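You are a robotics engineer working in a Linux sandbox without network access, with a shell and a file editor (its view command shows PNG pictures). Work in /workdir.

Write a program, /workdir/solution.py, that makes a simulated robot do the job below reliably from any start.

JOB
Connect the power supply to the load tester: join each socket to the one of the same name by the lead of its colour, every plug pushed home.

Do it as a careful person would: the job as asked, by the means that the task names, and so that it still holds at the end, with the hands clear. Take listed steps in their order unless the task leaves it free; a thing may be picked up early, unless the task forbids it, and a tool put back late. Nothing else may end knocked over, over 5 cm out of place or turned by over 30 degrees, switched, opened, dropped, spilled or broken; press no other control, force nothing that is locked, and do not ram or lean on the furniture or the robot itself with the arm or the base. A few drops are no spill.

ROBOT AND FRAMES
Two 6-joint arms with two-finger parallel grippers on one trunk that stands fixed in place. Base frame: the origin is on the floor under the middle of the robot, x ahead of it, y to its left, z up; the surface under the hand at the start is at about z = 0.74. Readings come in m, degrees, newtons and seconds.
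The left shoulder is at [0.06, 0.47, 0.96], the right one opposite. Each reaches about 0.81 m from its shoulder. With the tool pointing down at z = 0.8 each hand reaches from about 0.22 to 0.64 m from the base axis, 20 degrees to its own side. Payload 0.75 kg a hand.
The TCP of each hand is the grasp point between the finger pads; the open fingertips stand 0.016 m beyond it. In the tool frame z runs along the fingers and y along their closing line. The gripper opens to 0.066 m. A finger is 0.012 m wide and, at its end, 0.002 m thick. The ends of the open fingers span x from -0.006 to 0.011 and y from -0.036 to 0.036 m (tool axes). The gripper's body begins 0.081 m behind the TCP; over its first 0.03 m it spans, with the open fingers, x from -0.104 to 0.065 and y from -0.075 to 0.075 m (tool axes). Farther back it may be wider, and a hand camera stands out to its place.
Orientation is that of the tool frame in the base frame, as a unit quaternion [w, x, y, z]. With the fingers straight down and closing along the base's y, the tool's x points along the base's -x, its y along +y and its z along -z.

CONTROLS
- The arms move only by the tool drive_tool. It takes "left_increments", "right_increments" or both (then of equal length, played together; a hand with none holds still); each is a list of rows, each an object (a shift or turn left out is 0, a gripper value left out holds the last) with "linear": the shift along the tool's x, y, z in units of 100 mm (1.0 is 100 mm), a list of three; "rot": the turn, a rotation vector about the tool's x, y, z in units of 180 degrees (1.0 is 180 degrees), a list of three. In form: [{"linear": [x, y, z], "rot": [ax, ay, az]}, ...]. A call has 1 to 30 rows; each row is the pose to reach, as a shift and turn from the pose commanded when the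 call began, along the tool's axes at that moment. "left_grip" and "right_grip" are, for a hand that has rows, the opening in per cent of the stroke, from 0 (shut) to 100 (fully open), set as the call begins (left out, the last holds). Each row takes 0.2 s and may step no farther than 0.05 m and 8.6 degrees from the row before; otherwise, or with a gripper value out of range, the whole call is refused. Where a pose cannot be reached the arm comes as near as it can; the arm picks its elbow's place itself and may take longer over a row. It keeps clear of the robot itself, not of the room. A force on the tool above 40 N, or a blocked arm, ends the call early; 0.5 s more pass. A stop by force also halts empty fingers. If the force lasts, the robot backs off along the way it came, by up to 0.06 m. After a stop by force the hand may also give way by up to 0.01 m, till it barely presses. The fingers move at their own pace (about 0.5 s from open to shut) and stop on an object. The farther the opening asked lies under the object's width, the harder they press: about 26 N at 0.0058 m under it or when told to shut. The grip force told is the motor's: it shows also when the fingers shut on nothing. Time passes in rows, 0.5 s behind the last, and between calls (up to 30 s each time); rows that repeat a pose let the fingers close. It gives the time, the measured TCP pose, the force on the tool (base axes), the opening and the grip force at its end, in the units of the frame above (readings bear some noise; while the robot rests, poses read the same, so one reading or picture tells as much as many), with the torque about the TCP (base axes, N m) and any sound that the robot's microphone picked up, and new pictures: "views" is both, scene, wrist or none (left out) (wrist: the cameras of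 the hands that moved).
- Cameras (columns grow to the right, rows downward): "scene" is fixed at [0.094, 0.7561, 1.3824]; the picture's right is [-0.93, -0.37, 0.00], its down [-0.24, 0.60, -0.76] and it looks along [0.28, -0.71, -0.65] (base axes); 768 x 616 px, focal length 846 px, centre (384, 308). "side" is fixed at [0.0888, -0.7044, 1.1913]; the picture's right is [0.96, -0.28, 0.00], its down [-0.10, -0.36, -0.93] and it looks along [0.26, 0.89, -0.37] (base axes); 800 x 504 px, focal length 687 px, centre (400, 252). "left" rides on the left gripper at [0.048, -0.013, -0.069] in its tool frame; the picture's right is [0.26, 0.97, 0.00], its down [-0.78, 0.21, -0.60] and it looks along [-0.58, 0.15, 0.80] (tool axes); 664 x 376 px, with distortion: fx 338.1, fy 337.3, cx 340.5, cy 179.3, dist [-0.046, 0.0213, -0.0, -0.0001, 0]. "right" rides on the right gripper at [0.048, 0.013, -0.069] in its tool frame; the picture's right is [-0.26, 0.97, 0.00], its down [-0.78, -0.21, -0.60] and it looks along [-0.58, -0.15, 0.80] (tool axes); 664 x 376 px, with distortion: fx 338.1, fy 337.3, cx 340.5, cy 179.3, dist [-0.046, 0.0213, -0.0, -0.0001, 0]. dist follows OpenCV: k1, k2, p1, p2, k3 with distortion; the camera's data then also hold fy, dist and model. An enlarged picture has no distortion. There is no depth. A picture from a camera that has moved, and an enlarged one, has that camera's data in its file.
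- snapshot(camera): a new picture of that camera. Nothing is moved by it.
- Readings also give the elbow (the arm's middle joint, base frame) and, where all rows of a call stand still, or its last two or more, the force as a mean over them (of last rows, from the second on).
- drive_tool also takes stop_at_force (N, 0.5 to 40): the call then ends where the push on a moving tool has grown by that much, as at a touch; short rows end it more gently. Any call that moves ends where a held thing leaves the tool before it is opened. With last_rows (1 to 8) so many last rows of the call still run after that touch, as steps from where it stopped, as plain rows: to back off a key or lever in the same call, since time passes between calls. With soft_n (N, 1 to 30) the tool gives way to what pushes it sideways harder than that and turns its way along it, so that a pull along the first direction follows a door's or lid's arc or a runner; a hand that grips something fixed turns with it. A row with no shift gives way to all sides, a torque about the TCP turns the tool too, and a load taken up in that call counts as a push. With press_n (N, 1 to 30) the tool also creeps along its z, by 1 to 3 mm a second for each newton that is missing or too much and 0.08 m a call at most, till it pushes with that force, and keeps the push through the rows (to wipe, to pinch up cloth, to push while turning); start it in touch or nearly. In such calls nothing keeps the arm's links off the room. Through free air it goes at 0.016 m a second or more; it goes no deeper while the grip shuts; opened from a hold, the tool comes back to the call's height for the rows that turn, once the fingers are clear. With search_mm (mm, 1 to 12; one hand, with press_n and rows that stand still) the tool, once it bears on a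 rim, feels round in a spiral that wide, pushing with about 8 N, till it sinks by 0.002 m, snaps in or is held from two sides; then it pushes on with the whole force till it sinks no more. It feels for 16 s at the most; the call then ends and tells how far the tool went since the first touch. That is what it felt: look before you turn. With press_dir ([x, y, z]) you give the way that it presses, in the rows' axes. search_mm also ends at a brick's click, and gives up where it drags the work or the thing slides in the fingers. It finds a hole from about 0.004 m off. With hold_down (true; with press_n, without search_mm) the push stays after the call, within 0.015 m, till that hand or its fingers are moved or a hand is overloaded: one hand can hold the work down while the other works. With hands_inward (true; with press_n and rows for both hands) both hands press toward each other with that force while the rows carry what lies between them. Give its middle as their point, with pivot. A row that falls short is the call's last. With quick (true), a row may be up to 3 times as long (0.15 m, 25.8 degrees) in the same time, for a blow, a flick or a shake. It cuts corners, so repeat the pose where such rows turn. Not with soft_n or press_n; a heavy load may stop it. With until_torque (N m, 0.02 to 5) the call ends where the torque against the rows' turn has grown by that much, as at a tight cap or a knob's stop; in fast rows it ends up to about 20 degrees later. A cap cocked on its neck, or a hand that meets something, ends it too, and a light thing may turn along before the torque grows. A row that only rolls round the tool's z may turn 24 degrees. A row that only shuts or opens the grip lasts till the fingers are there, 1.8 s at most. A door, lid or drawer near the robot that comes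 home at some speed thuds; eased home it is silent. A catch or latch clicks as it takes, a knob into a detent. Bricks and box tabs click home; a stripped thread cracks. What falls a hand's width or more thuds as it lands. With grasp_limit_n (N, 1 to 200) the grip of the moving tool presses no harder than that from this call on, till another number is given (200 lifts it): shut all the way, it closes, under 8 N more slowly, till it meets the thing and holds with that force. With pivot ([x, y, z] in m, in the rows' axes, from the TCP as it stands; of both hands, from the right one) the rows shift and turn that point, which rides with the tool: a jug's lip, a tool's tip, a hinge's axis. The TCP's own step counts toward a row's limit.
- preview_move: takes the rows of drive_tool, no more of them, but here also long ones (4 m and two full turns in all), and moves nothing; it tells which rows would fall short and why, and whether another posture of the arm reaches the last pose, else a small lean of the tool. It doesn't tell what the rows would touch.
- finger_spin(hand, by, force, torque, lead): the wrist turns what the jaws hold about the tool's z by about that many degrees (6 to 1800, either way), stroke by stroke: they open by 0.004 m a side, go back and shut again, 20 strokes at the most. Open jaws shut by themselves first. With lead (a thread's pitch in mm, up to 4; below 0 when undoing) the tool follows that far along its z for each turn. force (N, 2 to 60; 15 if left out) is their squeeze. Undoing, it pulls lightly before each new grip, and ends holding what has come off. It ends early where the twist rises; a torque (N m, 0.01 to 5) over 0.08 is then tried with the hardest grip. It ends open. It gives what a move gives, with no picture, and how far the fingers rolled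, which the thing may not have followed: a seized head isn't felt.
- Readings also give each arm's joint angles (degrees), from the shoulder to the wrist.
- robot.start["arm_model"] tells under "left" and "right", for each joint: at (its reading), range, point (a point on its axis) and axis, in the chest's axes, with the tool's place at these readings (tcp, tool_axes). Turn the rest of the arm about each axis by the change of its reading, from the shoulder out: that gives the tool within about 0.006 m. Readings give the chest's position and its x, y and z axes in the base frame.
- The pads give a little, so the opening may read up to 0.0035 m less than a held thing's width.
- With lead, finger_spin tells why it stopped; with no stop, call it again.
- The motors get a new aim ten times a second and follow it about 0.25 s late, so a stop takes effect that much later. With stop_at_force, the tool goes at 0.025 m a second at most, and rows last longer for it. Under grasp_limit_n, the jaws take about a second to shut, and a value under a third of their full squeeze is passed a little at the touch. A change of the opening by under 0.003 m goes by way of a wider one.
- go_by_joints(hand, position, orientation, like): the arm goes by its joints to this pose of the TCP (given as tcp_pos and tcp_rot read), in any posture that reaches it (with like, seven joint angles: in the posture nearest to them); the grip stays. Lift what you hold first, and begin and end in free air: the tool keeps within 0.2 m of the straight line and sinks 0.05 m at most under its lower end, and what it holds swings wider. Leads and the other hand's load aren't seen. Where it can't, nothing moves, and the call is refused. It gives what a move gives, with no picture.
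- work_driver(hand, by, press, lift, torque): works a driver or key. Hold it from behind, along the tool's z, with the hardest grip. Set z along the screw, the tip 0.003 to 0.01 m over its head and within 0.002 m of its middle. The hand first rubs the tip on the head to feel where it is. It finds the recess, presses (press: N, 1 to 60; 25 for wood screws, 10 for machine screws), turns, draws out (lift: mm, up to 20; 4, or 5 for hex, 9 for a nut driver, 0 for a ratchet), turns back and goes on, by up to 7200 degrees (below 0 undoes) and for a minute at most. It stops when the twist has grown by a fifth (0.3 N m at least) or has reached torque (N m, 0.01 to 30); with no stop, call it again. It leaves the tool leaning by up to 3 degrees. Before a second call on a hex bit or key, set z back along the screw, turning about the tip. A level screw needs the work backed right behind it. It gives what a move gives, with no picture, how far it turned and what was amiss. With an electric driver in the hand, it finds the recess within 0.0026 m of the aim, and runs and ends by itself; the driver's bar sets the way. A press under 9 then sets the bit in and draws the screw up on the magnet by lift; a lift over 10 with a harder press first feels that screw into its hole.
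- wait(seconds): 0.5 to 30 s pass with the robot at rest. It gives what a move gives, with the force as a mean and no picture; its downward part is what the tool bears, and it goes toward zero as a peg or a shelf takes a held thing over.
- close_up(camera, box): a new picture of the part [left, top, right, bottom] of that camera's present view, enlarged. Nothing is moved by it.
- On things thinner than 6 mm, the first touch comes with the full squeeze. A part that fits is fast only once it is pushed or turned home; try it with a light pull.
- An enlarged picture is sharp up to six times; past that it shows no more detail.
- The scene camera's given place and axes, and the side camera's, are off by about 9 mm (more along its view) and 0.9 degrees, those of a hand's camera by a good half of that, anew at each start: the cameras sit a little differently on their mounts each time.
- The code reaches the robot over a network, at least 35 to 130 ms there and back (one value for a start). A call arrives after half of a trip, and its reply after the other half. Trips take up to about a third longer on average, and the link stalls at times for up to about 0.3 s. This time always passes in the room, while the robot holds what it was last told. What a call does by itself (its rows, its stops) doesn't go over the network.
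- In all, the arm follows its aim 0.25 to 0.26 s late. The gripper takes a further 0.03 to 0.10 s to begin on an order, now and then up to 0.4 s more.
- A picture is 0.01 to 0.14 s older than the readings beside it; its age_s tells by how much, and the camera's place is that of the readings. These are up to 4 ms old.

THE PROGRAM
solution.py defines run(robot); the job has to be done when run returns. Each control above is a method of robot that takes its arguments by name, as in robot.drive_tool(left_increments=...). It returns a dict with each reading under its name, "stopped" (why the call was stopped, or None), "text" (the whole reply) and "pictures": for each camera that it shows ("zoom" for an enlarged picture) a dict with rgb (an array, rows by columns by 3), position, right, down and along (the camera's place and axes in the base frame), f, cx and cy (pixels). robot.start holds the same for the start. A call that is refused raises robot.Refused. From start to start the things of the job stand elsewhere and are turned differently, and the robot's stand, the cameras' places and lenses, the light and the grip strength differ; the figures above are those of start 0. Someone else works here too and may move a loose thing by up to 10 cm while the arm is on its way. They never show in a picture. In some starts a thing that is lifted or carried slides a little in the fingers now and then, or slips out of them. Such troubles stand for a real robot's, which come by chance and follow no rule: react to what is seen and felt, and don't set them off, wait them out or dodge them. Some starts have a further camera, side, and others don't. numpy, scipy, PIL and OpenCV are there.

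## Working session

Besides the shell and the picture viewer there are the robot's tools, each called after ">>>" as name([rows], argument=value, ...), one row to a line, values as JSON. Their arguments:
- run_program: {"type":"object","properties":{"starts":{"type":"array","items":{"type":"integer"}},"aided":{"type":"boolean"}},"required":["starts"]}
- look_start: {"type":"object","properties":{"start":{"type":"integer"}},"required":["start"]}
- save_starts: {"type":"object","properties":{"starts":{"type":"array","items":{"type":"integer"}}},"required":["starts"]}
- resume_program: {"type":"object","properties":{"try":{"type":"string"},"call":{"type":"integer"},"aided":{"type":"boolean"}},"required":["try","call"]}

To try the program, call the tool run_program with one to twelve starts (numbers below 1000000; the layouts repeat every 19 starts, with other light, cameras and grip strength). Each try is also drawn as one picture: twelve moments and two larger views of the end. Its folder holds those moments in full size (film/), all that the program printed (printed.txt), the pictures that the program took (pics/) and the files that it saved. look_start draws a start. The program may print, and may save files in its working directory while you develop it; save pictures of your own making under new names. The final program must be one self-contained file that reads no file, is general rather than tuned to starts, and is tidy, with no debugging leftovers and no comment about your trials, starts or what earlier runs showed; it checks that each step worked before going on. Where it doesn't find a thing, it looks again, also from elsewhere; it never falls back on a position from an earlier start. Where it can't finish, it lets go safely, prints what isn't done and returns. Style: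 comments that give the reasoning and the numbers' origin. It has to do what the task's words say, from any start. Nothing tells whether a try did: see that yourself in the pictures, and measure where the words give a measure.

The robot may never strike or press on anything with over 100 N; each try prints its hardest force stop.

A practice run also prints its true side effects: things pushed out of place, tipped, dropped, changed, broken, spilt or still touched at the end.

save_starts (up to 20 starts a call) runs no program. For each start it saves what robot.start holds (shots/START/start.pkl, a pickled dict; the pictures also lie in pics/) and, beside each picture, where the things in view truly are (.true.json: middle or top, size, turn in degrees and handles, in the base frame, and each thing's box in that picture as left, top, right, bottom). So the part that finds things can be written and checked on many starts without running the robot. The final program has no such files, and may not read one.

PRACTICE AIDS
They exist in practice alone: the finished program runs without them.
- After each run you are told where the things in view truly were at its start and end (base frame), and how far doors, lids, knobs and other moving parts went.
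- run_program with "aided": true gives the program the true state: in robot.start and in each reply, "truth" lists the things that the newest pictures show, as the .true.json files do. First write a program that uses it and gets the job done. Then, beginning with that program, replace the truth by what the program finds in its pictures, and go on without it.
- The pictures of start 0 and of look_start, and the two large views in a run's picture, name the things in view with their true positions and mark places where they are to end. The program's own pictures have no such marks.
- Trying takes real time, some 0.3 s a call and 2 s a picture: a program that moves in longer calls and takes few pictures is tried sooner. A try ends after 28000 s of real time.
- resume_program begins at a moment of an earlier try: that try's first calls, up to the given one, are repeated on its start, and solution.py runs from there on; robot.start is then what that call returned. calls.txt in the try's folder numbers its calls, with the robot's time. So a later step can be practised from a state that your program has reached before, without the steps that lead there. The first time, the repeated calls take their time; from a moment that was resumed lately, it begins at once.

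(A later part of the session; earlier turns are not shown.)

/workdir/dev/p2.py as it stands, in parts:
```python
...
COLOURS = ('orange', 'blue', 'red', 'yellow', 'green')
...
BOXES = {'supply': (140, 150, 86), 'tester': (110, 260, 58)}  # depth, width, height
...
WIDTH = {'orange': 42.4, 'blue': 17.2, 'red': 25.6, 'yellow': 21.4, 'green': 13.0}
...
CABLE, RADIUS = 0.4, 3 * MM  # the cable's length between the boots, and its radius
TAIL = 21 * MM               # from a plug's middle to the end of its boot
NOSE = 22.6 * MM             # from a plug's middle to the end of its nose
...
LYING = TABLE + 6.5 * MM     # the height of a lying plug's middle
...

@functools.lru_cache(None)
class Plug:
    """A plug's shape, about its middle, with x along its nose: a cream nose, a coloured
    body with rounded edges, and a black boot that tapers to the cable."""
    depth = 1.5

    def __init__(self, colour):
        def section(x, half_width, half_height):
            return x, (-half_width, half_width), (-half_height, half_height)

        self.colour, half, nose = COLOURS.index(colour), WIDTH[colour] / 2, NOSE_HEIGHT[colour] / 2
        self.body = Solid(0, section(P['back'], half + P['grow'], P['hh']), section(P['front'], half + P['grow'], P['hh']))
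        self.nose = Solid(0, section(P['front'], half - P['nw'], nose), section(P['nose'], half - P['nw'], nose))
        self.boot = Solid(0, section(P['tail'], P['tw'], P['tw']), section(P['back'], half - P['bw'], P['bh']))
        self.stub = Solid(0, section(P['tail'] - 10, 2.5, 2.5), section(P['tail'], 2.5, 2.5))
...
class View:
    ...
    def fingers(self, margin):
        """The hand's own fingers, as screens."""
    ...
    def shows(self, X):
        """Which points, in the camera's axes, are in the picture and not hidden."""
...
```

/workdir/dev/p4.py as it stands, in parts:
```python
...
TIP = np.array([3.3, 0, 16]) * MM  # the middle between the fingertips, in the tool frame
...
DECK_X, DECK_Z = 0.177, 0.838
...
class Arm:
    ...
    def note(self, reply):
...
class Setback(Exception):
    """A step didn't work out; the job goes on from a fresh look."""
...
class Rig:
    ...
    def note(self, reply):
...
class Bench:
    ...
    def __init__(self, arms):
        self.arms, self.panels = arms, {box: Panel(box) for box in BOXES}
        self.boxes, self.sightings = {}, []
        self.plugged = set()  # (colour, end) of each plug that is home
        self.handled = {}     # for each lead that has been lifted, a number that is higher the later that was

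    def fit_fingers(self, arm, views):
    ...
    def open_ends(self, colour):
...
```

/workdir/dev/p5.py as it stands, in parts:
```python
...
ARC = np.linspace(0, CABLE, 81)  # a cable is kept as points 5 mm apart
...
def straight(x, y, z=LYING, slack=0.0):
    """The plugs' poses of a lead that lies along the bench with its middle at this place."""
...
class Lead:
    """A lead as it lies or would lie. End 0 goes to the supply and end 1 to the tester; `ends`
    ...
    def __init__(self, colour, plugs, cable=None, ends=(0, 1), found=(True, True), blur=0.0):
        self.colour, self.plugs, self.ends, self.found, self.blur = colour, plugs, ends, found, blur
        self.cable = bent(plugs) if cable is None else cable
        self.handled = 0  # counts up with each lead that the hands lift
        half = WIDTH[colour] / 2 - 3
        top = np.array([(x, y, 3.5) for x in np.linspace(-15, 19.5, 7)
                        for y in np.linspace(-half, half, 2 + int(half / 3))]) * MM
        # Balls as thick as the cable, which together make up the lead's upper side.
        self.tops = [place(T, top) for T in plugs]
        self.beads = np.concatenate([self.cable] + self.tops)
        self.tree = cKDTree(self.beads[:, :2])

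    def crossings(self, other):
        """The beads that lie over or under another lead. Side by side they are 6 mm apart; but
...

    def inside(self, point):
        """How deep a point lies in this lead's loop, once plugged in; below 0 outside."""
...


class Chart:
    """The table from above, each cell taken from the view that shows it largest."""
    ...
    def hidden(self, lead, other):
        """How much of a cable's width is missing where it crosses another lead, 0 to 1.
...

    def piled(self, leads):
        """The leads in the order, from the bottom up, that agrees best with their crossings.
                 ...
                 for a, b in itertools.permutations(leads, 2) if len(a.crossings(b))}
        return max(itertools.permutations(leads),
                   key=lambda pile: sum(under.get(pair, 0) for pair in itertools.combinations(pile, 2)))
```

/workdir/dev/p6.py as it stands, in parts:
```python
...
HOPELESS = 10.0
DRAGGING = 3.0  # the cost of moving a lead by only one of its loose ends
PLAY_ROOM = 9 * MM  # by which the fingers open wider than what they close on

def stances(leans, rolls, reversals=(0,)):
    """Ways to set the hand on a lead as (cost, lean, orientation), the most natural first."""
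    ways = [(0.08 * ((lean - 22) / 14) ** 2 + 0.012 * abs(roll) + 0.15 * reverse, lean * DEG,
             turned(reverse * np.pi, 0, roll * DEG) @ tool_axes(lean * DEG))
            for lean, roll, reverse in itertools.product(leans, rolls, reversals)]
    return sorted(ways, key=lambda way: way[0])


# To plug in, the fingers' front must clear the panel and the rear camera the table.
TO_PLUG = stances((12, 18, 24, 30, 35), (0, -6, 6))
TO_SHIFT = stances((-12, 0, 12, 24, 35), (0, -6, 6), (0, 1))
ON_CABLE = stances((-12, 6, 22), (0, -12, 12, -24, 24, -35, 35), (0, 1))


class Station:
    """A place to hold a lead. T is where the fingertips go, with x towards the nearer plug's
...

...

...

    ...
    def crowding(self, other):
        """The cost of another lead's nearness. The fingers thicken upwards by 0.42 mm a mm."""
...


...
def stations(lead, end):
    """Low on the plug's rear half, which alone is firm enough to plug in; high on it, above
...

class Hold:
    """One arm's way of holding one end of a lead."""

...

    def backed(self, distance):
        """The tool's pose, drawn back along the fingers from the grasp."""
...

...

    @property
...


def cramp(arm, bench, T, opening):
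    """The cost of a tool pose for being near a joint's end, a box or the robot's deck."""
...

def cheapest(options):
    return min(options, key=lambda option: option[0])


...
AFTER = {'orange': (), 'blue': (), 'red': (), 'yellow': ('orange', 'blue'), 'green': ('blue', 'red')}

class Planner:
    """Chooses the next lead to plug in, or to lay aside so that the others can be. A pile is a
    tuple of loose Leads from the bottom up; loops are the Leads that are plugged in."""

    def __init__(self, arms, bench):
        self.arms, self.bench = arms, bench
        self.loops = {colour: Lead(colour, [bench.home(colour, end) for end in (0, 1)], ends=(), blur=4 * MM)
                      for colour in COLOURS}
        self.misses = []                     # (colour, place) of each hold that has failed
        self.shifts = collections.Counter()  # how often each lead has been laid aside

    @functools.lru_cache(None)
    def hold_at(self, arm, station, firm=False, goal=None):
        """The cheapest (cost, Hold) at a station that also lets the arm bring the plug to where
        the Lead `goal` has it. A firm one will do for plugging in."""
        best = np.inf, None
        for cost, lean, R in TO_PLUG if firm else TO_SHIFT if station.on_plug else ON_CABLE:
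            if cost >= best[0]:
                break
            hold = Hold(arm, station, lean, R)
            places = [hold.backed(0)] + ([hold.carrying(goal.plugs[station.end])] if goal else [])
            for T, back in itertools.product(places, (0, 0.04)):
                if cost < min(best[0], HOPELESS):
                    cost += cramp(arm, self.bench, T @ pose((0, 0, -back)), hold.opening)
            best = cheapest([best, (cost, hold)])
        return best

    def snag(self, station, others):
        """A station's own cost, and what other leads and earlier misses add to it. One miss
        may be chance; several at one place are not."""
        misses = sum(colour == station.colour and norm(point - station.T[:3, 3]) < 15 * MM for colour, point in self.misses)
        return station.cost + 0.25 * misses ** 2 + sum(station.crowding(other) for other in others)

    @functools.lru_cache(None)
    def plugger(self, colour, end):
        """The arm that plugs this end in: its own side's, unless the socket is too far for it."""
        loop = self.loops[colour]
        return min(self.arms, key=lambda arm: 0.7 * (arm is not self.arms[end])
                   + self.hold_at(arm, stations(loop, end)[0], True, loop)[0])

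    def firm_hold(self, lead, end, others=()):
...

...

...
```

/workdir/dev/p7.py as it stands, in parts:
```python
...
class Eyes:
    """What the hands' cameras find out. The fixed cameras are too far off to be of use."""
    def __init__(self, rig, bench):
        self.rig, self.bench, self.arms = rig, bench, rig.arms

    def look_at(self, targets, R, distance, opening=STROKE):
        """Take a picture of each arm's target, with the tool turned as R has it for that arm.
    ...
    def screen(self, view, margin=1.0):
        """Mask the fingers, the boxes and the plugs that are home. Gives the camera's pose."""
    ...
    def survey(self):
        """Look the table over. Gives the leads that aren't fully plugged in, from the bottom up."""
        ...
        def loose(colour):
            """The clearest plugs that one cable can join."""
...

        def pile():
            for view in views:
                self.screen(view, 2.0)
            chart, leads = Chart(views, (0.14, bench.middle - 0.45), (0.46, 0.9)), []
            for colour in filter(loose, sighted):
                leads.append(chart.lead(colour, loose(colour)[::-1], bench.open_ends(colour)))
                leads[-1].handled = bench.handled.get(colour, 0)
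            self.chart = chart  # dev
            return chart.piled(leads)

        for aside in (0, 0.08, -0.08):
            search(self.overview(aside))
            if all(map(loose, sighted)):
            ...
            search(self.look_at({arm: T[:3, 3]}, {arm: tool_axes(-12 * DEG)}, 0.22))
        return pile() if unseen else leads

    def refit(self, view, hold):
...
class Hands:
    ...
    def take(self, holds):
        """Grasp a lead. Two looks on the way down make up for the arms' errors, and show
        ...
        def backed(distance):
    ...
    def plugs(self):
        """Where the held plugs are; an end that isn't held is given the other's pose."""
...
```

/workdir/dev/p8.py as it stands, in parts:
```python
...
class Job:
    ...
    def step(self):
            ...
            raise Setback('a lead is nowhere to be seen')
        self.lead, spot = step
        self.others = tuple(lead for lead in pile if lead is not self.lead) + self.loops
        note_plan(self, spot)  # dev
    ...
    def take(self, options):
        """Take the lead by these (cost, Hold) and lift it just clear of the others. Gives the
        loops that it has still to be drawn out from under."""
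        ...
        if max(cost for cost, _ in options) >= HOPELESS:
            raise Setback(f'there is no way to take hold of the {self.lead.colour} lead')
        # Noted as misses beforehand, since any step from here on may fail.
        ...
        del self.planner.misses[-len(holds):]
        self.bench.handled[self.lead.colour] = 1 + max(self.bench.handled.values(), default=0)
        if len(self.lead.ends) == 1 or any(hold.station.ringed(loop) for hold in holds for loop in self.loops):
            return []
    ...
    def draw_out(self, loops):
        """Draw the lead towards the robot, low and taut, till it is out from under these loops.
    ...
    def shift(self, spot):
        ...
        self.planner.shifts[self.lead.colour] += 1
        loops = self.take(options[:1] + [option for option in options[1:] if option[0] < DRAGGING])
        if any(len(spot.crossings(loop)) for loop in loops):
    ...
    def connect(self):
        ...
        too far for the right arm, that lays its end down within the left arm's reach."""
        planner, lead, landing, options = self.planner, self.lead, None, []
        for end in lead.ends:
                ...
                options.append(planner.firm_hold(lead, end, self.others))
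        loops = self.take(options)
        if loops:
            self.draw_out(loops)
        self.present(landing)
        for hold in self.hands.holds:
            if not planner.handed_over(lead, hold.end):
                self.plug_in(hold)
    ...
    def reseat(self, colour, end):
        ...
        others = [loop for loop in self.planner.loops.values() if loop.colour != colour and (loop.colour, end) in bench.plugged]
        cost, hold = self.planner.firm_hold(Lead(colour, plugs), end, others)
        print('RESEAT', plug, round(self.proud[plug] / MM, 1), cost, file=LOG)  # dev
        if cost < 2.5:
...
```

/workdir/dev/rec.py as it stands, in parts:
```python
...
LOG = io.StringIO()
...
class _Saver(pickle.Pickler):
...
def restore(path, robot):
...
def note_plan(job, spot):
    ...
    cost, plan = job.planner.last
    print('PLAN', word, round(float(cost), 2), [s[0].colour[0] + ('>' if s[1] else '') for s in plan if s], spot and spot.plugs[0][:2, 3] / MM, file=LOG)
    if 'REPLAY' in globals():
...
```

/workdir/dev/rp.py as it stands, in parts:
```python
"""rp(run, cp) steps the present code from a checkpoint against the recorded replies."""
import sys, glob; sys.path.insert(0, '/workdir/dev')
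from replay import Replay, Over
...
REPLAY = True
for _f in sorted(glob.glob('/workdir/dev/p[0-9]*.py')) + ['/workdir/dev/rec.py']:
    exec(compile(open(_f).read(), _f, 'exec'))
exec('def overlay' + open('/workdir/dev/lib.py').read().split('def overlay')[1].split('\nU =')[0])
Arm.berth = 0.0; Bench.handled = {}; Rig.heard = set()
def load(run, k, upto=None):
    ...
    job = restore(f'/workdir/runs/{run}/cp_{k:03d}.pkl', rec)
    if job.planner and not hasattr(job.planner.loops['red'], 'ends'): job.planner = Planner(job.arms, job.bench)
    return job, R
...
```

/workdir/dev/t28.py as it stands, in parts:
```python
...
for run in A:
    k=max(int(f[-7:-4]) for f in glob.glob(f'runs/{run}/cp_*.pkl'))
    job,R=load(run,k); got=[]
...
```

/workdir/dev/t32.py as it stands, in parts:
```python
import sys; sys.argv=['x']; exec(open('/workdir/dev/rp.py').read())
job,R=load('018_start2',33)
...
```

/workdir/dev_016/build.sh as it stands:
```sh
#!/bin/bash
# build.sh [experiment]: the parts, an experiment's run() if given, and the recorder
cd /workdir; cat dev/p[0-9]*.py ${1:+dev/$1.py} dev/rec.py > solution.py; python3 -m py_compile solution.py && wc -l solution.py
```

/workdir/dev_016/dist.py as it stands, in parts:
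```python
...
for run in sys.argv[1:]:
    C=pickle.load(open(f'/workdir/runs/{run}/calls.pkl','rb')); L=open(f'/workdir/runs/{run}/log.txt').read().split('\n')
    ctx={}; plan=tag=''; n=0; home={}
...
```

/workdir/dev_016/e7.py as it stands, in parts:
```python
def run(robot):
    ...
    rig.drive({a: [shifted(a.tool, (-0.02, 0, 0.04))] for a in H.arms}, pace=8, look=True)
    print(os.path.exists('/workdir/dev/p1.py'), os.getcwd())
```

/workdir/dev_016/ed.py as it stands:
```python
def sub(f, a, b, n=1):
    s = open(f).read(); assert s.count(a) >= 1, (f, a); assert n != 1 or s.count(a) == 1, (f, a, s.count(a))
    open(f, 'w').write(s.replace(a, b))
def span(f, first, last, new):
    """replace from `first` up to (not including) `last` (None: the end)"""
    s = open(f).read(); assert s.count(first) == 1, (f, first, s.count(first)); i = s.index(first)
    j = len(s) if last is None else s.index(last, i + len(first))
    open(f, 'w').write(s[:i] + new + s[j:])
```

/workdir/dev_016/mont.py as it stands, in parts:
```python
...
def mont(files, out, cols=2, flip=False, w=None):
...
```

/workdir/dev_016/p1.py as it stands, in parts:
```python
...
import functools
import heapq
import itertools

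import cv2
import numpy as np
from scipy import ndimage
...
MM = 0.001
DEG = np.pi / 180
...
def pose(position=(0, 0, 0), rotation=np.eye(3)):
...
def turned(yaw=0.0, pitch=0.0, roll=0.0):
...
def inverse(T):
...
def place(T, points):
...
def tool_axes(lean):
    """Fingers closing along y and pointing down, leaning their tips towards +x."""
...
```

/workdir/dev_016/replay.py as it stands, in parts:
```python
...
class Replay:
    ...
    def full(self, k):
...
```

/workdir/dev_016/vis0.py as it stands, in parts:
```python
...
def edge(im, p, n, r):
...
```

View /workdir/v/m.jpg

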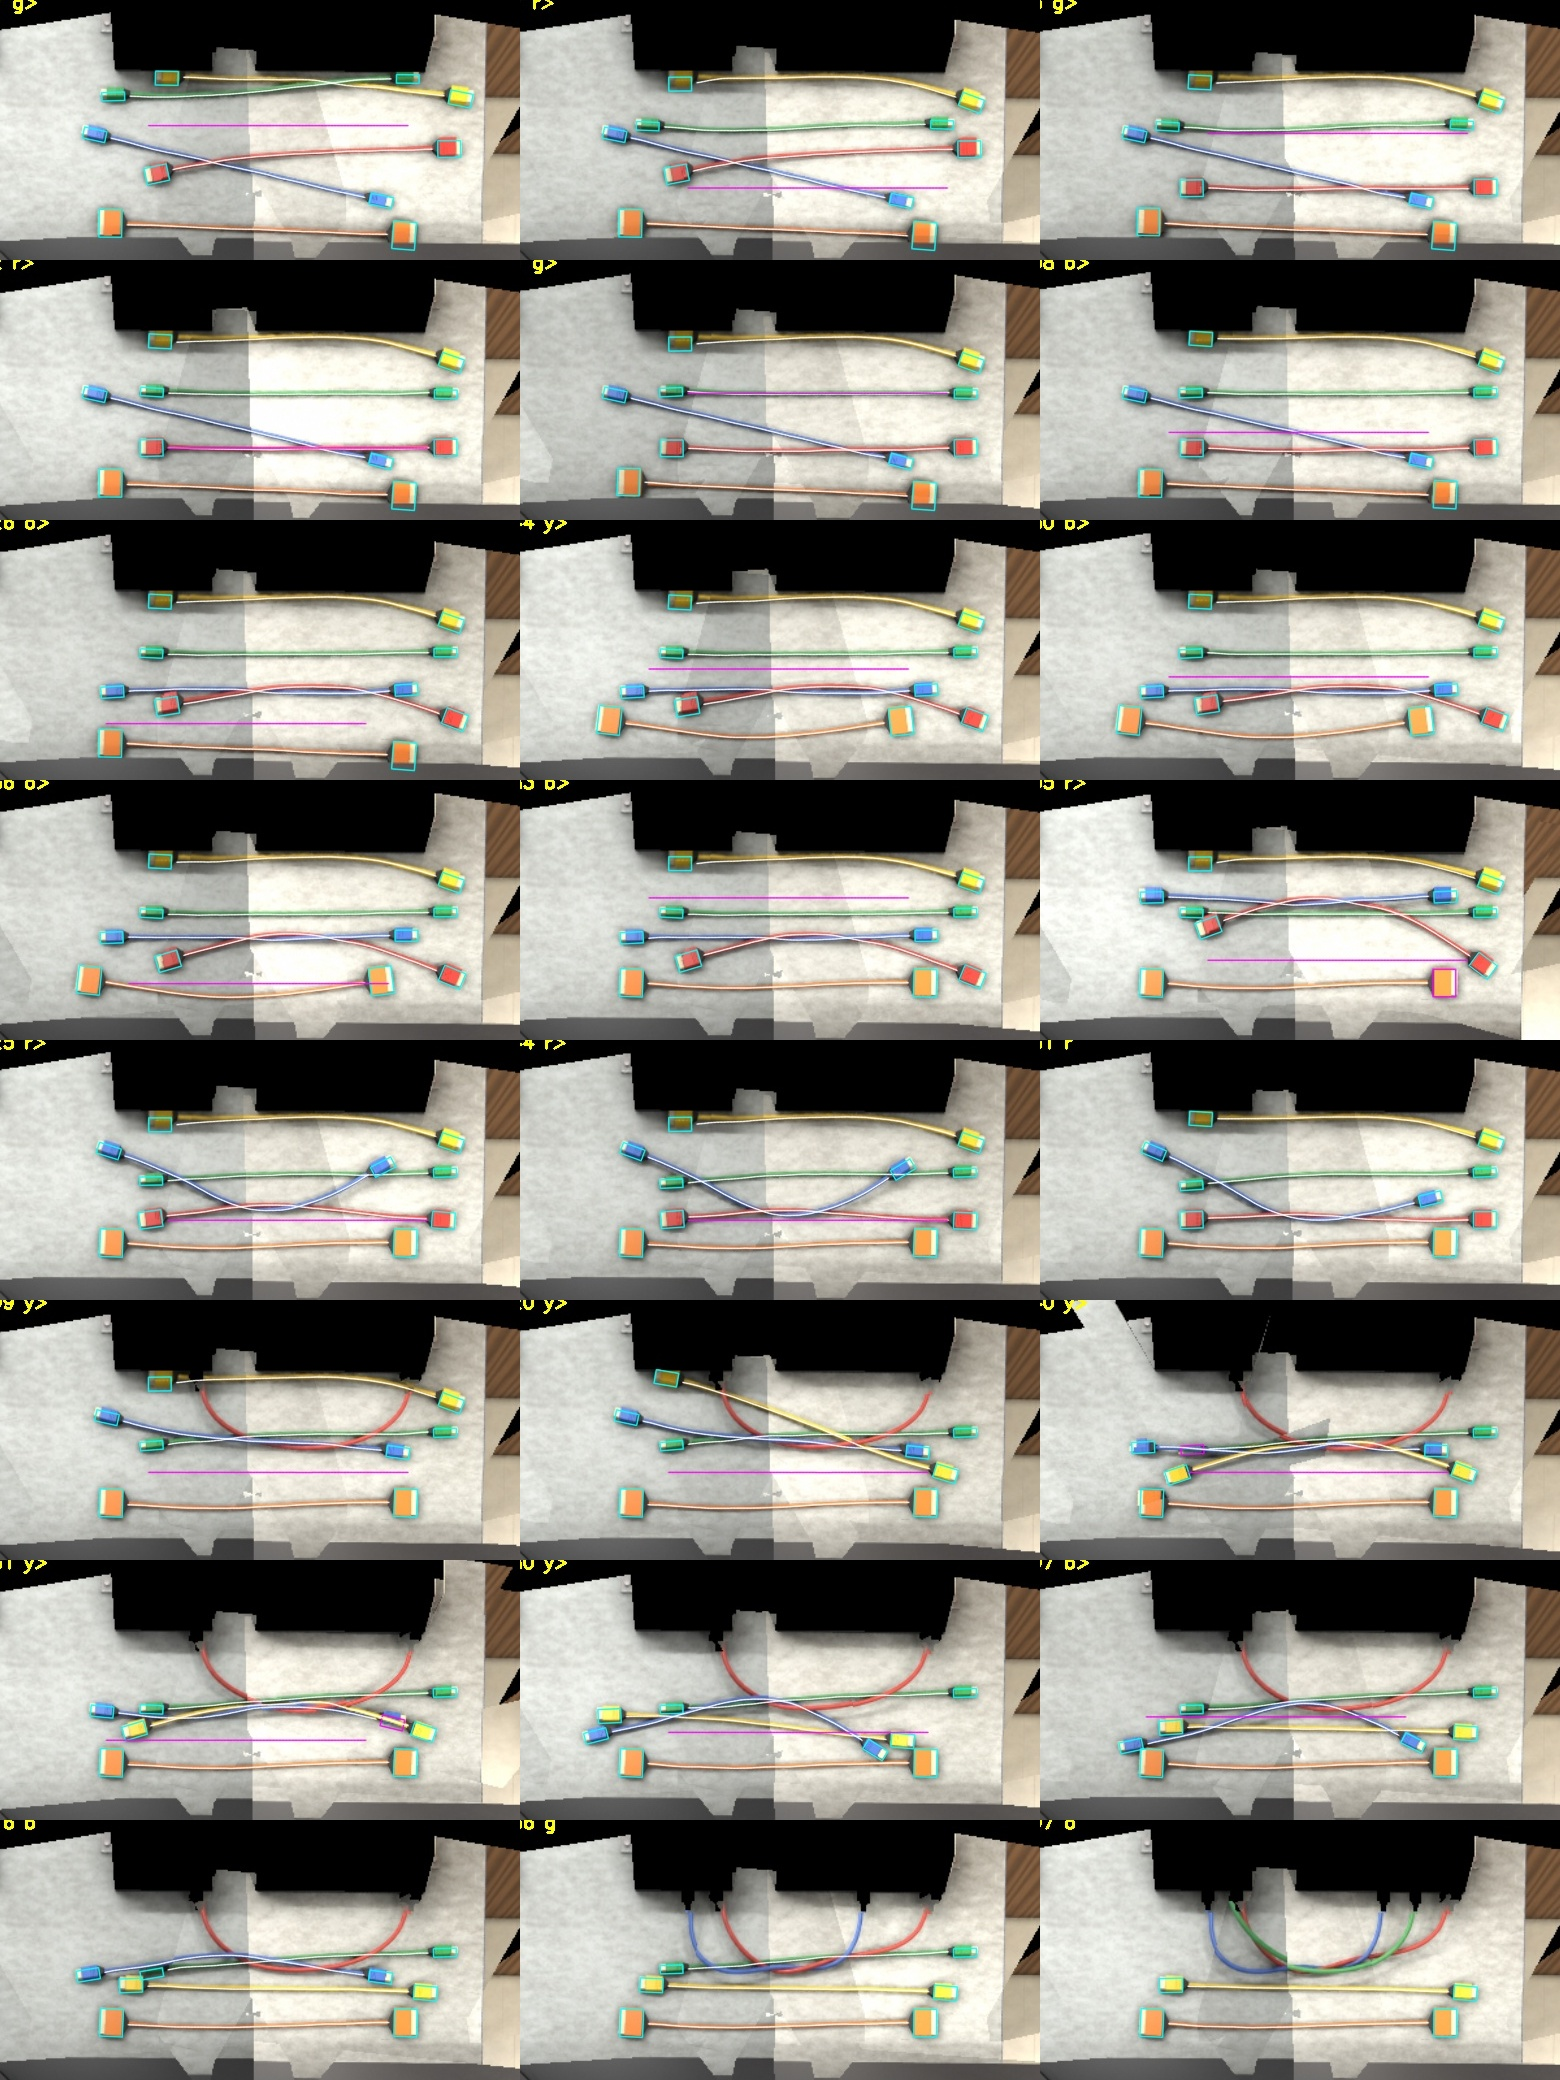

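```bash
cd /workdir; cat > /tmp/e6.py <<'E'
import sys; sys.path.insert(0,'/workdir/dev')
from ed import *
p2,p4,p5,p6,p7,p8=(f'/workdir/dev/p{k}.py' for k in (2,4,5,6,7,8))
span(p6,"def stances(leans","class Station:",'''def stances(leans, rolls, reversals=(0,)):
    """Ways to set the hand on a lead as (cost, stance), the most natural first. A stance is the
    lean along the lead, the roll about it and the half turn that faces the hand the other way."""
    return sorted((0.08 * ((lean - 22) / 14) ** 2 + 0.012 * abs(roll) + 0.15 * reverse / 180, (lean, roll, reverse))
                  for lean, roll, reverse in itertools.product(leans, rolls, reversals))


# To plug in, the fingers' front must clear the panel and the rear camera the table.
TO_PLUG = stances((12, 18, 24, 30, 35), (0, -6, 6))
TO_SHIFT = stances((-12, 0, 12, 24, 35), (0, -6, 6), (0, 180))
ON_CABLE = stances((-12, 6, 22), (0, -12, 12, -24, 24, -35, 35), (0, 180))


''')
sub(p6,'''    @functools.lru_cache(None)
    def ringed(self, loop):''','''    def settled(self, stance):
        """Closing on a plug takes the roll out: it lies flat against the fingers."""
        return (stance[0], 0, stance[2]) if self.on_plug else stance

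    @functools.lru_cache(None)
    def ringed(self, loop):''')
span(p6,"class Hold:","    def backed(self",'''def hand_in(stance):
    """The tool's pose in a Station's frame."""
    lean, roll, reverse = np.array(stance) * DEG
    R = turned(reverse, 0, roll) @ tool_axes(lean)
    return pose(-R @ TIP, R)


class Hold:
    """One arm's way of holding one end of a lead."""

    def __init__(self, arm, station, stance):
        self.arm, self.station, self.colour, self.end = arm, station, station.colour, station.end
        self.T, self.hand = station.T, hand_in(stance)
        self.grip = inverse(hand_in(station.settled(stance))) @ station.plug  # the plug's pose in the tool frame
        self.opening = station.width + PLAY_ROOM
        self.stance = stance  # dev

''')
span(p6,"class Planner:",None,'''class Planner:
    """Chooses the next lead to plug in, or to lay aside so that the others can be. A pile is a
    tuple of loose Leads from the bottom up; loops are the Leads that are plugged in. A plan is a
    list of steps, each a colour and the spot to lay that lead in, or None to plug it in.
    An option is a cost with the arm, the Station and the stance for a Hold."""

    def __init__(self, arms, bench):
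        self.arms, self.bench = arms, bench
        self.loops = {colour: Lead(colour, [bench.home(colour, end) for end in (0, 1)], ends=(), blur=4 * MM)
                      for colour in COLOURS}
        self.misses = []                     # (colour, place) of each hold that has failed
        self.shifts = collections.Counter()  # how often each lead has been laid aside
        self.plan, self.dice = [], random.Random(0)

    @functools.lru_cache(None)
    def tightness(self, arm, station, stance):
        """The cost of the hand's pose at a station, and on the way to it and back."""
        T = station.T @ hand_in(stance)
        cost = cramp(arm, self.bench, T, station.width + PLAY_ROOM)
        return cost if cost >= HOPELESS else cost + cramp(arm, self.bench, T @ pose((0, 0, -0.04)), station.width + PLAY_ROOM)

    @functools.lru_cache(None)
    def option(self, arm, station, goal=None, firm=False):
        """The cheapest option at a station that also lets the arm bring that to the station
        `goal`. A firm one will do for plugging in."""
        best = np.inf, None
        for cost, stance in TO_PLUG if firm else TO_SHIFT if station.on_plug else ON_CABLE:
            if cost >= best[0]:
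                break
            cost += self.tightness(arm, station, stance)
            if goal and cost < min(best[0], HOPELESS):
                cost += self.tightness(arm, goal, station.settled(stance))
            best = cheapest([best, (cost, stance)])
        return best[0], arm, station, best[1]

    def snag(self, station, others):
        """A station's own cost, and what other leads and earlier misses add to it. One miss
        may be chance; several at one place are not."""
        misses = sum(colour == station.colour and math.dist(point, station.T[:3, 3]) < 15 * MM for colour, point in self.misses)
        return station.cost + 0.25 * misses ** 2 + sum(map(station.crowding, others))

    @functools.lru_cache(None)
    def plugger(self, colour, end):
        """The arm that plugs this end in: its own side's, unless the socket is too far for it."""
        home = stations(self.loops[colour], end)[0]
        return min(self.arms, key=lambda arm: 0.7 * (arm is not self.arms[end]) + self.option(arm, home, home, True)[0])

    def handed_over(self, lead, end):
        """Whether an end is first laid down for the other arm, while that one plugs its own in."""
        return len(lead.ends) == 2 and self.plugger(lead.colour, end) is not self.arms[end]

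    def firm_hold(self, lead, end, others=()):
        """The option for plugging an end in, by the arm that has to do so."""
        station, home = stations(lead, end)[0], stations(self.loops[lead.colour], end)[0]
        cost, *way = self.option(self.plugger(lead.colour, end), station, home, True)
        return cost + self.snag(station, others), *way

    def loose_hold(self, lead, end, arm, others, spot):
        """The cheapest option that will do to move an end to a spot. A hand that comes down
        inside a loop can't take the lead out from under it."""
        best = (np.inf,)
        for station, goal in zip(stations(lead, end), stations(spot, end)):
            if station.cost < best[0]:
                snag = self.snag(station, others) + DRAGGING * any(station.ringed(other) for other in others if not other.ends)
                if snag < best[0]:
                    cost, *way = self.option(arm, station, goal)
                    best = cheapest([best, (snag + cost, *way)])
        return best

    def shift_holds(self, lead, others, spot):
        """The options for laying a lead in a spot: a single end is for either arm, and of two
        ends the dearer is left to drag if it costs more than that."""
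        if len(lead.ends) == 1:
            return [cheapest(self.loose_hold(lead, *lead.ends, arm, others, spot) for arm in self.arms)]
        options = [self.loose_hold(lead, end, arm, others, spot) for end, arm in enumerate(self.arms)]
        return options if max(option[0] for option in options) < DRAGGING else [cheapest(options)]

    def plug_holds(self, lead, others):
        """The options for plugging a lead in, and the (cost, Lead) of the landing if it needs one."""
        options, landing = [], (0.0, None)
        for end in lead.ends:
            if self.handed_over(lead, end):
                landing = cheapest((cost + self.snag(stations(spot, end)[0], ()) + self.uneven(spot, others), spot)
                                   for spot, cost in self.landings(lead.colour, end).items())
                options.append(self.loose_hold(lead, end, self.arms[end], others, landing[1]))
            else:
                options.append(self.firm_hold(lead, end, others))
        return options, landing

    @functools.lru_cache(None)
    def landings(self, colour, end):
        """Where a loose end can be laid while the other is plugged in, as Leads with their costs.
        The springy cable stays put only in the shape that a push on its tip alone would give it,
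        Euler's elastica, and only if that bends by about a right angle."""
        root, side, length, found = self.bench.home(colour, 1 - end), 1 - 2 * end, CABLE + TAIL, {}
        for bend in np.arange(85, 116, 5) * DEG:
            m = np.sin(bend / 2) ** 2
            tip = place(root, (-TAIL - length * (2 * ellipe(m) / ellipk(m) - 1), side * length * 2 * np.sqrt(m) / ellipk(m), 0))
            plug = pose((*tip[:2], LYING), turned(side * (np.pi - bend)))
            spot = Lead(colour, [plug, root][::side], ends=(end,), blur=6 * MM)
            station, home = stations(spot, end)[0], stations(self.loops[colour], end)[0]
            found[spot] = self.option(self.plugger(colour, end), station, home, True)[0] + 0.2 * ((bend / DEG - 100) / 15) ** 2
        return found

    @functools.lru_cache(None)
    def spots(self, colour, ends):
        """Where a lead may be laid: on a landing, if one end is in, else in a straight lane. The
        gripper's rail, 75 mm to either side, has to clear the deck. The table ends about 5 cm
        beyond the tester, so no plug is laid farther than 3 cm beyond that."""
        if len(ends) == 1:
            return list(self.landings(colour, *ends))
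        corner = self.bench.boxes['tester'][1, 3] - BOXES['tester'][1] / 2 * MM
        lanes = itertools.product(np.arange(DECK_X + 0.082, self.bench.wall - 0.06, 0.012), (-0.025, 0.005, 0.035, 0.07))
        return [Lead(colour, straight(x, corner + beyond + CABLE / 2 + TAIL), blur=3 * MM) for x, beyond in lanes]

    def uneven(self, spot, others):
        return sum(bump(spot, other) for other in others)

    @functools.lru_cache(None)
    def trapped(self, lead, loop):
        """The cost of getting a lead out from under a loop: more where that passes low over it,
        near the panels, and most where it rings a plug in."""
        crossings = lead.beads[lead.crossings(loop)]
        ringed = sum(np.clip(loop.inside(T[:3, 3]) / 0.015 + 1, 0, 1) for T in lead.plugs)
        return 3.0 * ringed + 0.25 * (len(crossings) > 0) + 0.7 * (crossings[:, 0] > self.bench.wall - 0.06).any()

    def outcome(self, pile, loops, colour, spot):
        """A step's cost, and the pile and the loops after it. A lead that has been begun is
        finished before the next is laid over it, and one that lies on a lifted lead rides along."""
        k = next((k for k, lead in enumerate(pile) if lead.colour == colour), None)
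        if k is None or spot and spot.ends != pile[k].ends:
            return np.inf, pile, loops
        lead, rest = pile[k], pile[:k] + pile[k + 1:]
        cost = sum(RIDING for other in pile[k + 1:] if len(lead.crossings(other)))
        cost += sum(self.trapped(lead, loop) for loop in loops if len(lead.ends) == 2)
        if spot:
            options = self.shift_holds(lead, rest + loops, spot)
            cost += 1 + 0.5 * self.shifts[colour] + DRAGGING * (len(lead.ends) - len(options)) + self.uneven(spot, rest + loops)
            return cost + sum(option[0] for option in options), rest + (spot,), loops
        plugged = {loop.colour for loop in loops}
        if len(lead.ends) == 2 and (not plugged.issuperset(AFTER[colour]) or any(len(other.ends) == 1 for other in rest)):
            return np.inf, pile, loops
        options, landing = self.plug_holds(lead, rest + loops)
        more = tuple(self.loops[c] for c in COLOURS if c in plugged or c == colour)
        return cost + landing[0] + sum(option[0] for option in options), rest, more

    def varied(self, plan, pile):
        """A plan with one random change: a step moved, or a shift added, dropped or sent elsewhere."""
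        plan, dice = list(plan), self.dice
        k, lead, luck = dice.randrange(len(plan)), dice.choice(pile), dice.random()
        colour, spot = plan[k]
        if luck < 0.25 or not spot and luck < 0.6:
            plan.insert(dice.randrange(len(plan)), plan.pop(k))
        elif not spot:
            plan.insert(dice.randint(0, k), (lead.colour, dice.choice(self.spots(lead.colour, lead.ends))))
        elif luck < 0.4:
            del plan[k]
        else:
            plan[k] = colour, dice.choice(self.spots(colour, spot.ends))
        return plan

    def next_step(self, pile, loops):
        """The first step of the cheapest plan that simulated annealing finds, or None. It sets
        out from the last plan, so that the steps don't go round in circles."""
        outcome = functools.lru_cache(None)(self.outcome)

        def price(plan, limit=np.inf):
            total, state = 0.0, (pile, loops)
            for step in plan:
                cost, *state = outcome(*state, *step)
                total += cost
                if total >= limit:
                    return np.inf
            return total

        there = {lead.colour for lead in pile + loops}
        plain = [(lead.colour, None) for lead in sorted(pile, key=lambda lead: (len(lead.ends), COLOURS.index(lead.colour)))
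                 if there.issuperset(AFTER[lead.colour])]
        if not plain:
            return None
        best = cheapest((price(plan), plan) for plan in (plain, self.plan, self.plan[1:]) if set(plain) <= set(plan))
        fruitless = 0
        while fruitless < min(best[0] / 3, 4):
            cost, plan = before = best
            for heat in np.geomspace(1.2, 0.05, 4000):
                other = self.varied(plan, pile)
                new = price(other, cost + heat * self.dice.expovariate(1))
                if new < np.inf:
                    cost, plan = new, other
                    best = cheapest([best, (cost, plan)])
            fruitless = fruitless + 1 if best[0] > before[0] - 0.1 else 0
        self.plan = best[1]
        self.last = best  # dev
        return self.plan[0]
''')
sub(p6,"def cheapest(options):",'''@functools.lru_cache(None)
def bump(spot, other):
    """The cost of another lead where one is laid down. It should lie flat, off the plugs and
    the loops, with room for the fingers to let go. On a landing a plug may stray by a centimetre."""
    cost = sum(0.5 * stations(spot, end)[0].crowding(other) for end in spot.ends)
    if len(spot.ends) == 1:
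        axis = place(spot.plugs[spot.ends[0]], [(x, 0, 0) for x in (-TAIL, 0, NOSE)])
        gap = other.tree.query(axis[:, :2])[0].min() - WIDTH[spot.colour] / 2 * MM
        return cost + 0.8 * np.clip((22 * MM - gap) / (15 * MM), 0, 1)
    crossings = other.crossings(spot)
    return cost + (0.2 if other.ends else 0.6) * (len(crossings) > 0) + 0.8 * (crossings >= len(ARC)).any()


def cheapest(options):''')
sub(p6,"DRAGGING = 3.0 ","RIDING = 4.0    # the cost of lifting a lead while another lies on it\nDRAGGING = 3.0 ")
sub('/workdir/dev/p1.py',"import heapq\nimport itertools\n","import itertools\nimport math\nimport random\n")
sub(p5,"        self.handled = 0  # counts up with each lead that the hands lift\n","")
span(p5,"    def crossings(self, other):","    def inside(",'''    @functools.lru_cache(None)
    def crossings(self, other):
        """The numbers of the beads that lie over or under another lead; the cable's come first.
        Side by side they are 6 mm apart, but what seems to touch a plug may as well hide its edge."""
        far, theirs = other.tree.query(self.beads[:, :2], distance_upper_bound=0.03)
        on_plug = np.maximum(np.arange(len(far)), theirs) >= len(ARC)
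        return np.flatnonzero(far < 4 * MM + np.maximum(self.blur + other.blur, 4 * MM * on_plug))

''')
span(p5,'    def piled(self, leads):','        return max(itertools.perm','''    def piled(self, leads, order):
        """The leads, from the bottom up, as they agree best with their crossings. Where those
        tell little, it goes by the `order` of the colours that was known before."""
        def known(a, b):
            return np.sign(order.index(b.colour) - order.index(a.colour)) if {a.colour, b.colour} <= set(order) else 0

        under = {(a, b): self.hidden(a, b) - self.hidden(b, a) + 0.4 * known(a, b)
                 for a, b in itertools.permutations(leads, 2) if len(a.crossings(b))}
''')
sub(p4,"        self.handled = {}     # for each lead that has been lifted, a number that is higher the later that was\n","")
span(p7,"        def pile():","        for aside in (0, 0.08, -0.08):",'''        def pile():
            for view in views:
                self.screen(view, 2.0)
            chart = Chart(views, (0.14, bench.middle - 0.45), (0.46, 0.9))
            self.chart = chart  # dev
            leads = {colour: chart.lead(colour, loose(colour)[::-1], bench.open_ends(colour)) for colour in filter(loose, sighted)}
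            # The lead that was lifted has come to lie on the rest, but for those that rode along on it.
            order = sorted((lead for lead in self.pile if lead.colour in leads), key=lambda lead: (
                lead not in self.lifted and lead.strayed(leads[lead.colour]), lead in self.lifted))
            return chart.piled(leads.values(), [lead.colour for lead in order])

''')
sub(p7,"        return pile() if unseen else leads\n","        self.pile, self.lifted = pile() if unseen else leads, ()\n        return self.pile\n")
sub(p7,"        self.rig, self.bench, self.arms = rig, bench, rig.arms\n","        self.rig, self.bench, self.arms = rig, bench, rig.arms\n        self.pile, self.lifted = (), ()  # the Leads as last seen, and those of them that have been lifted since\n")
sub(p5,"    def inside(self, point):",'''    def strayed(self, other):
        """Whether this lead lay elsewhere than another sight of it shows."""
        return other.tree.query(self.cable[:, :2])[0].max() > 0.012

    def inside(self, point):''')
sub(p8,'''        self.lead, spot = step
''','''        self.lead, spot = next(lead for lead in pile if lead.colour == step[0]), step[1]
''')
span(p8,'''        """Take the lead by these (cost, Hold) and''',"            raise Setback(f'there is no way",'''        """Take the lead by these options and lift it just clear of the others. Gives the
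        loops that it has still to be drawn out from under."""
        holds = [Hold(*option[1:]) for option in options]
        print('TAKE', *[f"{h.arm.hand} {o[0]:.2f} {'plug' if h.station.on_plug else 'cable'} {h.station.plug[:3, 3] / MM} {h.stance}" for o, h in zip(options, holds)], file=LOG)  # dev
        if max(option[0] for option in options) >= HOPELESS:
''')
sub(p8,"        self.bench.handled[self.lead.colour] = 1 + max(self.bench.handled.values(), default=0)\n",'''        above = self.eyes.pile[self.eyes.pile.index(self.lead):]
        self.eyes.lifted = [lead for lead in above if len(lead.crossings(self.lead))]
''')
sub(p8,"loops = self.take(options[:1] + [option for option in options[1:] if option[0] < DRAGGING])","loops = self.take(options)")
span(p8,"        planner, lead, landing, options = self.planner","        loops = self.take(options)\n        if loops:\n            self.draw_out(loops)\n        self.present","        options, (_, landing) = self.planner.plug_holds(self.lead, self.others)\n")
sub(p8,"            if not planner.handed_over(lead, hold.end):","            if not self.planner.handed_over(self.lead, hold.end):")
sub(p8,"        cost, hold = self.planner.firm_hold(Lead(colour, plugs), end, others)\n","        cost, *way = self.planner.firm_hold(Lead(colour, plugs), end, others)\n        hold = Hold(*way)\n")
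r='/workdir/dev/rec.py'
sub(r,"[s[0].colour[0] + ('>' if s[1] else '') for s in plan if s]","' '.join(s[0][0] + ('>' if s[1] else '') for s in plan)")
rp='/workdir/dev/rp.py'
sub(rp,"not hasattr(job.planner.loops['red'], 'ends')","not hasattr(job.planner, 'dice')")
sub(rp,"Bench.handled = {};","Eyes.pile = Eyes.lifted = ();")
E
python3 /tmp/e6.py && bash dev/build.sh
cat > dev/t33.py <<'E'
"""t33.py run:cp ... : plan from a checkpoint (survey cached), with each step's cost"""
import sys; A=sys.argv[1:]; sys.argv=['x']; exec(open('/workdir/dev/rp.py').read())
ims=[]
for a in A:
    run,k=a.split(':'); cache=f'/workdir/v/pile_{run}_{k}.pkl'
    if not os.path.exists(cache):
        job,R=load(run,int(k))
        if not job.planner:
            job,R=load(run,sorted(int(f[-7:-4]) for f in glob.glob(f'runs/{run}/cp_*.pkl'))[1]); job.bench.plugged=set()
            R.k=next(n for n,l in ((int(l[1:].split()[0]),l) for l in open(f'runs/{run}/log.txt').read().split('\nLEAD')[0].split('\nboxes')[1].split('\n') if l[:1]=='#'))-1
            job.rig.note(R.full(R.k))
            for arm in job.arms: arm.known=True
        pile=job.eyes.survey(); job.bench.sightings=[]
        _Saver(open(cache,'wb')).dump((job.arms,job.bench,[(l.colour,l.plugs,l.cable,l.ends,l.found) for l in pile],np.uint8(job.eyes.chart.rgb),job.eyes.chart.corner))
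    arms,b,pile,rgb,corner=restore(cache,None); pile=tuple(Lead(*l) for l in pile)
    pl=Planner(arms,b); loops=tuple(pl.loops[c] for c in COLOURS if not b.open_ends(c))
    for rep in range(int(os.environ.get('REP',1))):
        pl.plan=[]; t=time.time(); pl.next_step(pile,loops); cost,plan=pl.last; st=(pile,loops); out=[]
        for c,s in plan:
            x,*st=pl.outcome(*st,c,s); out.append(f"{c[0]}{'>' if s else ''} {x:.1f}")
        print(a,f'{time.time()-t:.0f}s',''.join(l.colour[0] for l in pile),''.join(pl.plugger(c,1).hand[0] for c in COLOURS),f'{cost:.2f}:',', '.join(out),flush=True)
    im=cv2.resize(rgb[::-1,::-1,::-1],None,fx=1.3,fy=1.3); h,w=im.shape[:2]
    px=lambda p:np.int32(np.c_[w-((p[:,1]-corner[1])/0.002+0.5)*1.3,h-((p[:,0]-corner[0])/0.002+0.5)*1.3]*8)
    C=dict(orange=(0,120,255),blue=(255,60,0),red=(0,0,255),yellow=(0,255,255),green=(0,200,0))
    for l in pl.loops.values(): cv2.polylines(im,[px(l.cable)],False,C[l.colour],1,cv2.LINE_AA,3)
    for c,s in plan:
        if s:
            cv2.polylines(im,[px(s.cable)],False,C[c],2,cv2.LINE_AA,3)
            for p in px(s.beads[81:]): cv2.circle(im,tuple(map(int,p)),10,C[c],-1,cv2.LINE_AA,3)
    im=im[10:270,40:560].copy(); cv2.putText(im,f"{a[4:]} {cost:.1f} "+' '.join(c[0]+('>' if s else '') for c,s in plan),(5,15),0,0.5,(0,255,255),1); ims.append(im)
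mont(ims,'v/m.jpg',3)
E
export OMP_NUM_THREADS=1 OPENBLAS_NUM_THREADS=1; (REP=3 python3 dev/t33.py 018_start0:0 018_start1:0 018_start2:0 > /tmp/a.txt 2>&1 &) ; REP=3 python3 dev/t33.py 018_start4:0 018_start5:0 018_start6:0; sleep 20; cat /tmp/a.txt
```

```text
2170 solution.py
018_start4:0 53s ogbyr lrrrr 9.88: y> 2.3, o> 1.2, y> 1.0, g> 1.7, g> 1.0, r 0.5, o 0.7, b 1.5, g 0.0, y 0.0
018_start4:0 20s ogbyr lrrrr 11.29: r> 2.0, b> 5.3, y> 2.1, g> 1.5, b 0.0, r 0.0, g 0.0, o 0.3, y 0.0
018_start4:0 9s ogbyr lrrrr 11.53: y> 2.3, g> 2.6, r 0.5, b> 5.6, b 0.0, g 0.0, o 0.3, y 0.3
018_start5:0 28s obryg rrrrr 8.72: g> 1.6, r 0.1, b 0.1, o> 1.9, g> 1.5, o 0.2, y 3.3, g 0.0
018_start5:0 20s obryg rrrrr 7.69: r> 1.1, y> 1.1, g> 1.4, r 0.1, b 0.1, o> 1.9, y> 1.5, g 0.3, o 0.2, y 0.0
018_start5:0 8s obryg rrrrr 9.21: g> 1.6, r 0.1, b 0.1, o> 1.9, g 0.5, y> 4.8, o 0.2, y 0.0
018_start6:0 34s obryg rrrrr 5.04: y> 1.1, g> 1.1, r> 1.6, r 0.0, b 0.1, g 0.3, o 0.6, y 0.3
018_start6:0 9s obryg rrrrr 5.04: y> 1.1, g> 1.1, r> 1.6, r 0.0, b 0.1, g 0.3, o 0.6, y 0.3
018_start6:0 12s obryg rrrrr 5.04: y> 1.1, g> 1.1, r> 1.6, r 0.0, b 0.1, g 0.3, o 0.6, y 0.3
018_start0:0 59s obryg lrrrr 12.68: g> 3.3, r 0.0, b> 1.2, y> 5.1, b 0.0, o> 1.9, g 0.5, o 0.1, y 0.6
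018_start0:0 34s obryg lrrrr 10.35: r> 1.0, b> 1.2, g> 3.3, y> 2.0, r 0.0, b 0.0, g 0.3, o> 1.9, o 0.1, y 0.6
018_start0:0 8s obryg lrrrr 12.68: g> 3.3, r 0.0, b> 1.2, y> 5.1, b 0.0, o> 1.9, g 0.5, o 0.1, y 0.6
018_start1:0 33s obryg lrrrr 6.44: y> 1.4, g> 3.7, r 0.0, b 0.0, o 0.6, y 0.8, g 0.0
018_start1:0 14s obryg lrrrr 5.96: o> 1.0, y> 1.1, g> 3.0, r 0.0, b 0.0, g 0.5, o 0.4, y 0.0
018_start1:0 12s obryg lrrrr 5.71: o> 1.0, y> 1.1, g> 3.0, r 0.0, b 0.0, g 0.5, o 0.2, y 0.0
018_start2:0 36s orbyg lrrrr 5.86: g> 1.7, b> 1.4, y> 1.8, b 0.0, r 0.3, o 0.5, y 0.0, g 0.0
018_start2:0 17s orbyg lrrrr 5.54: b> 1.4, y> 1.8, g> 1.2, b 0.0, r 0.3, g 0.5, o 0.3, y 0.0
```

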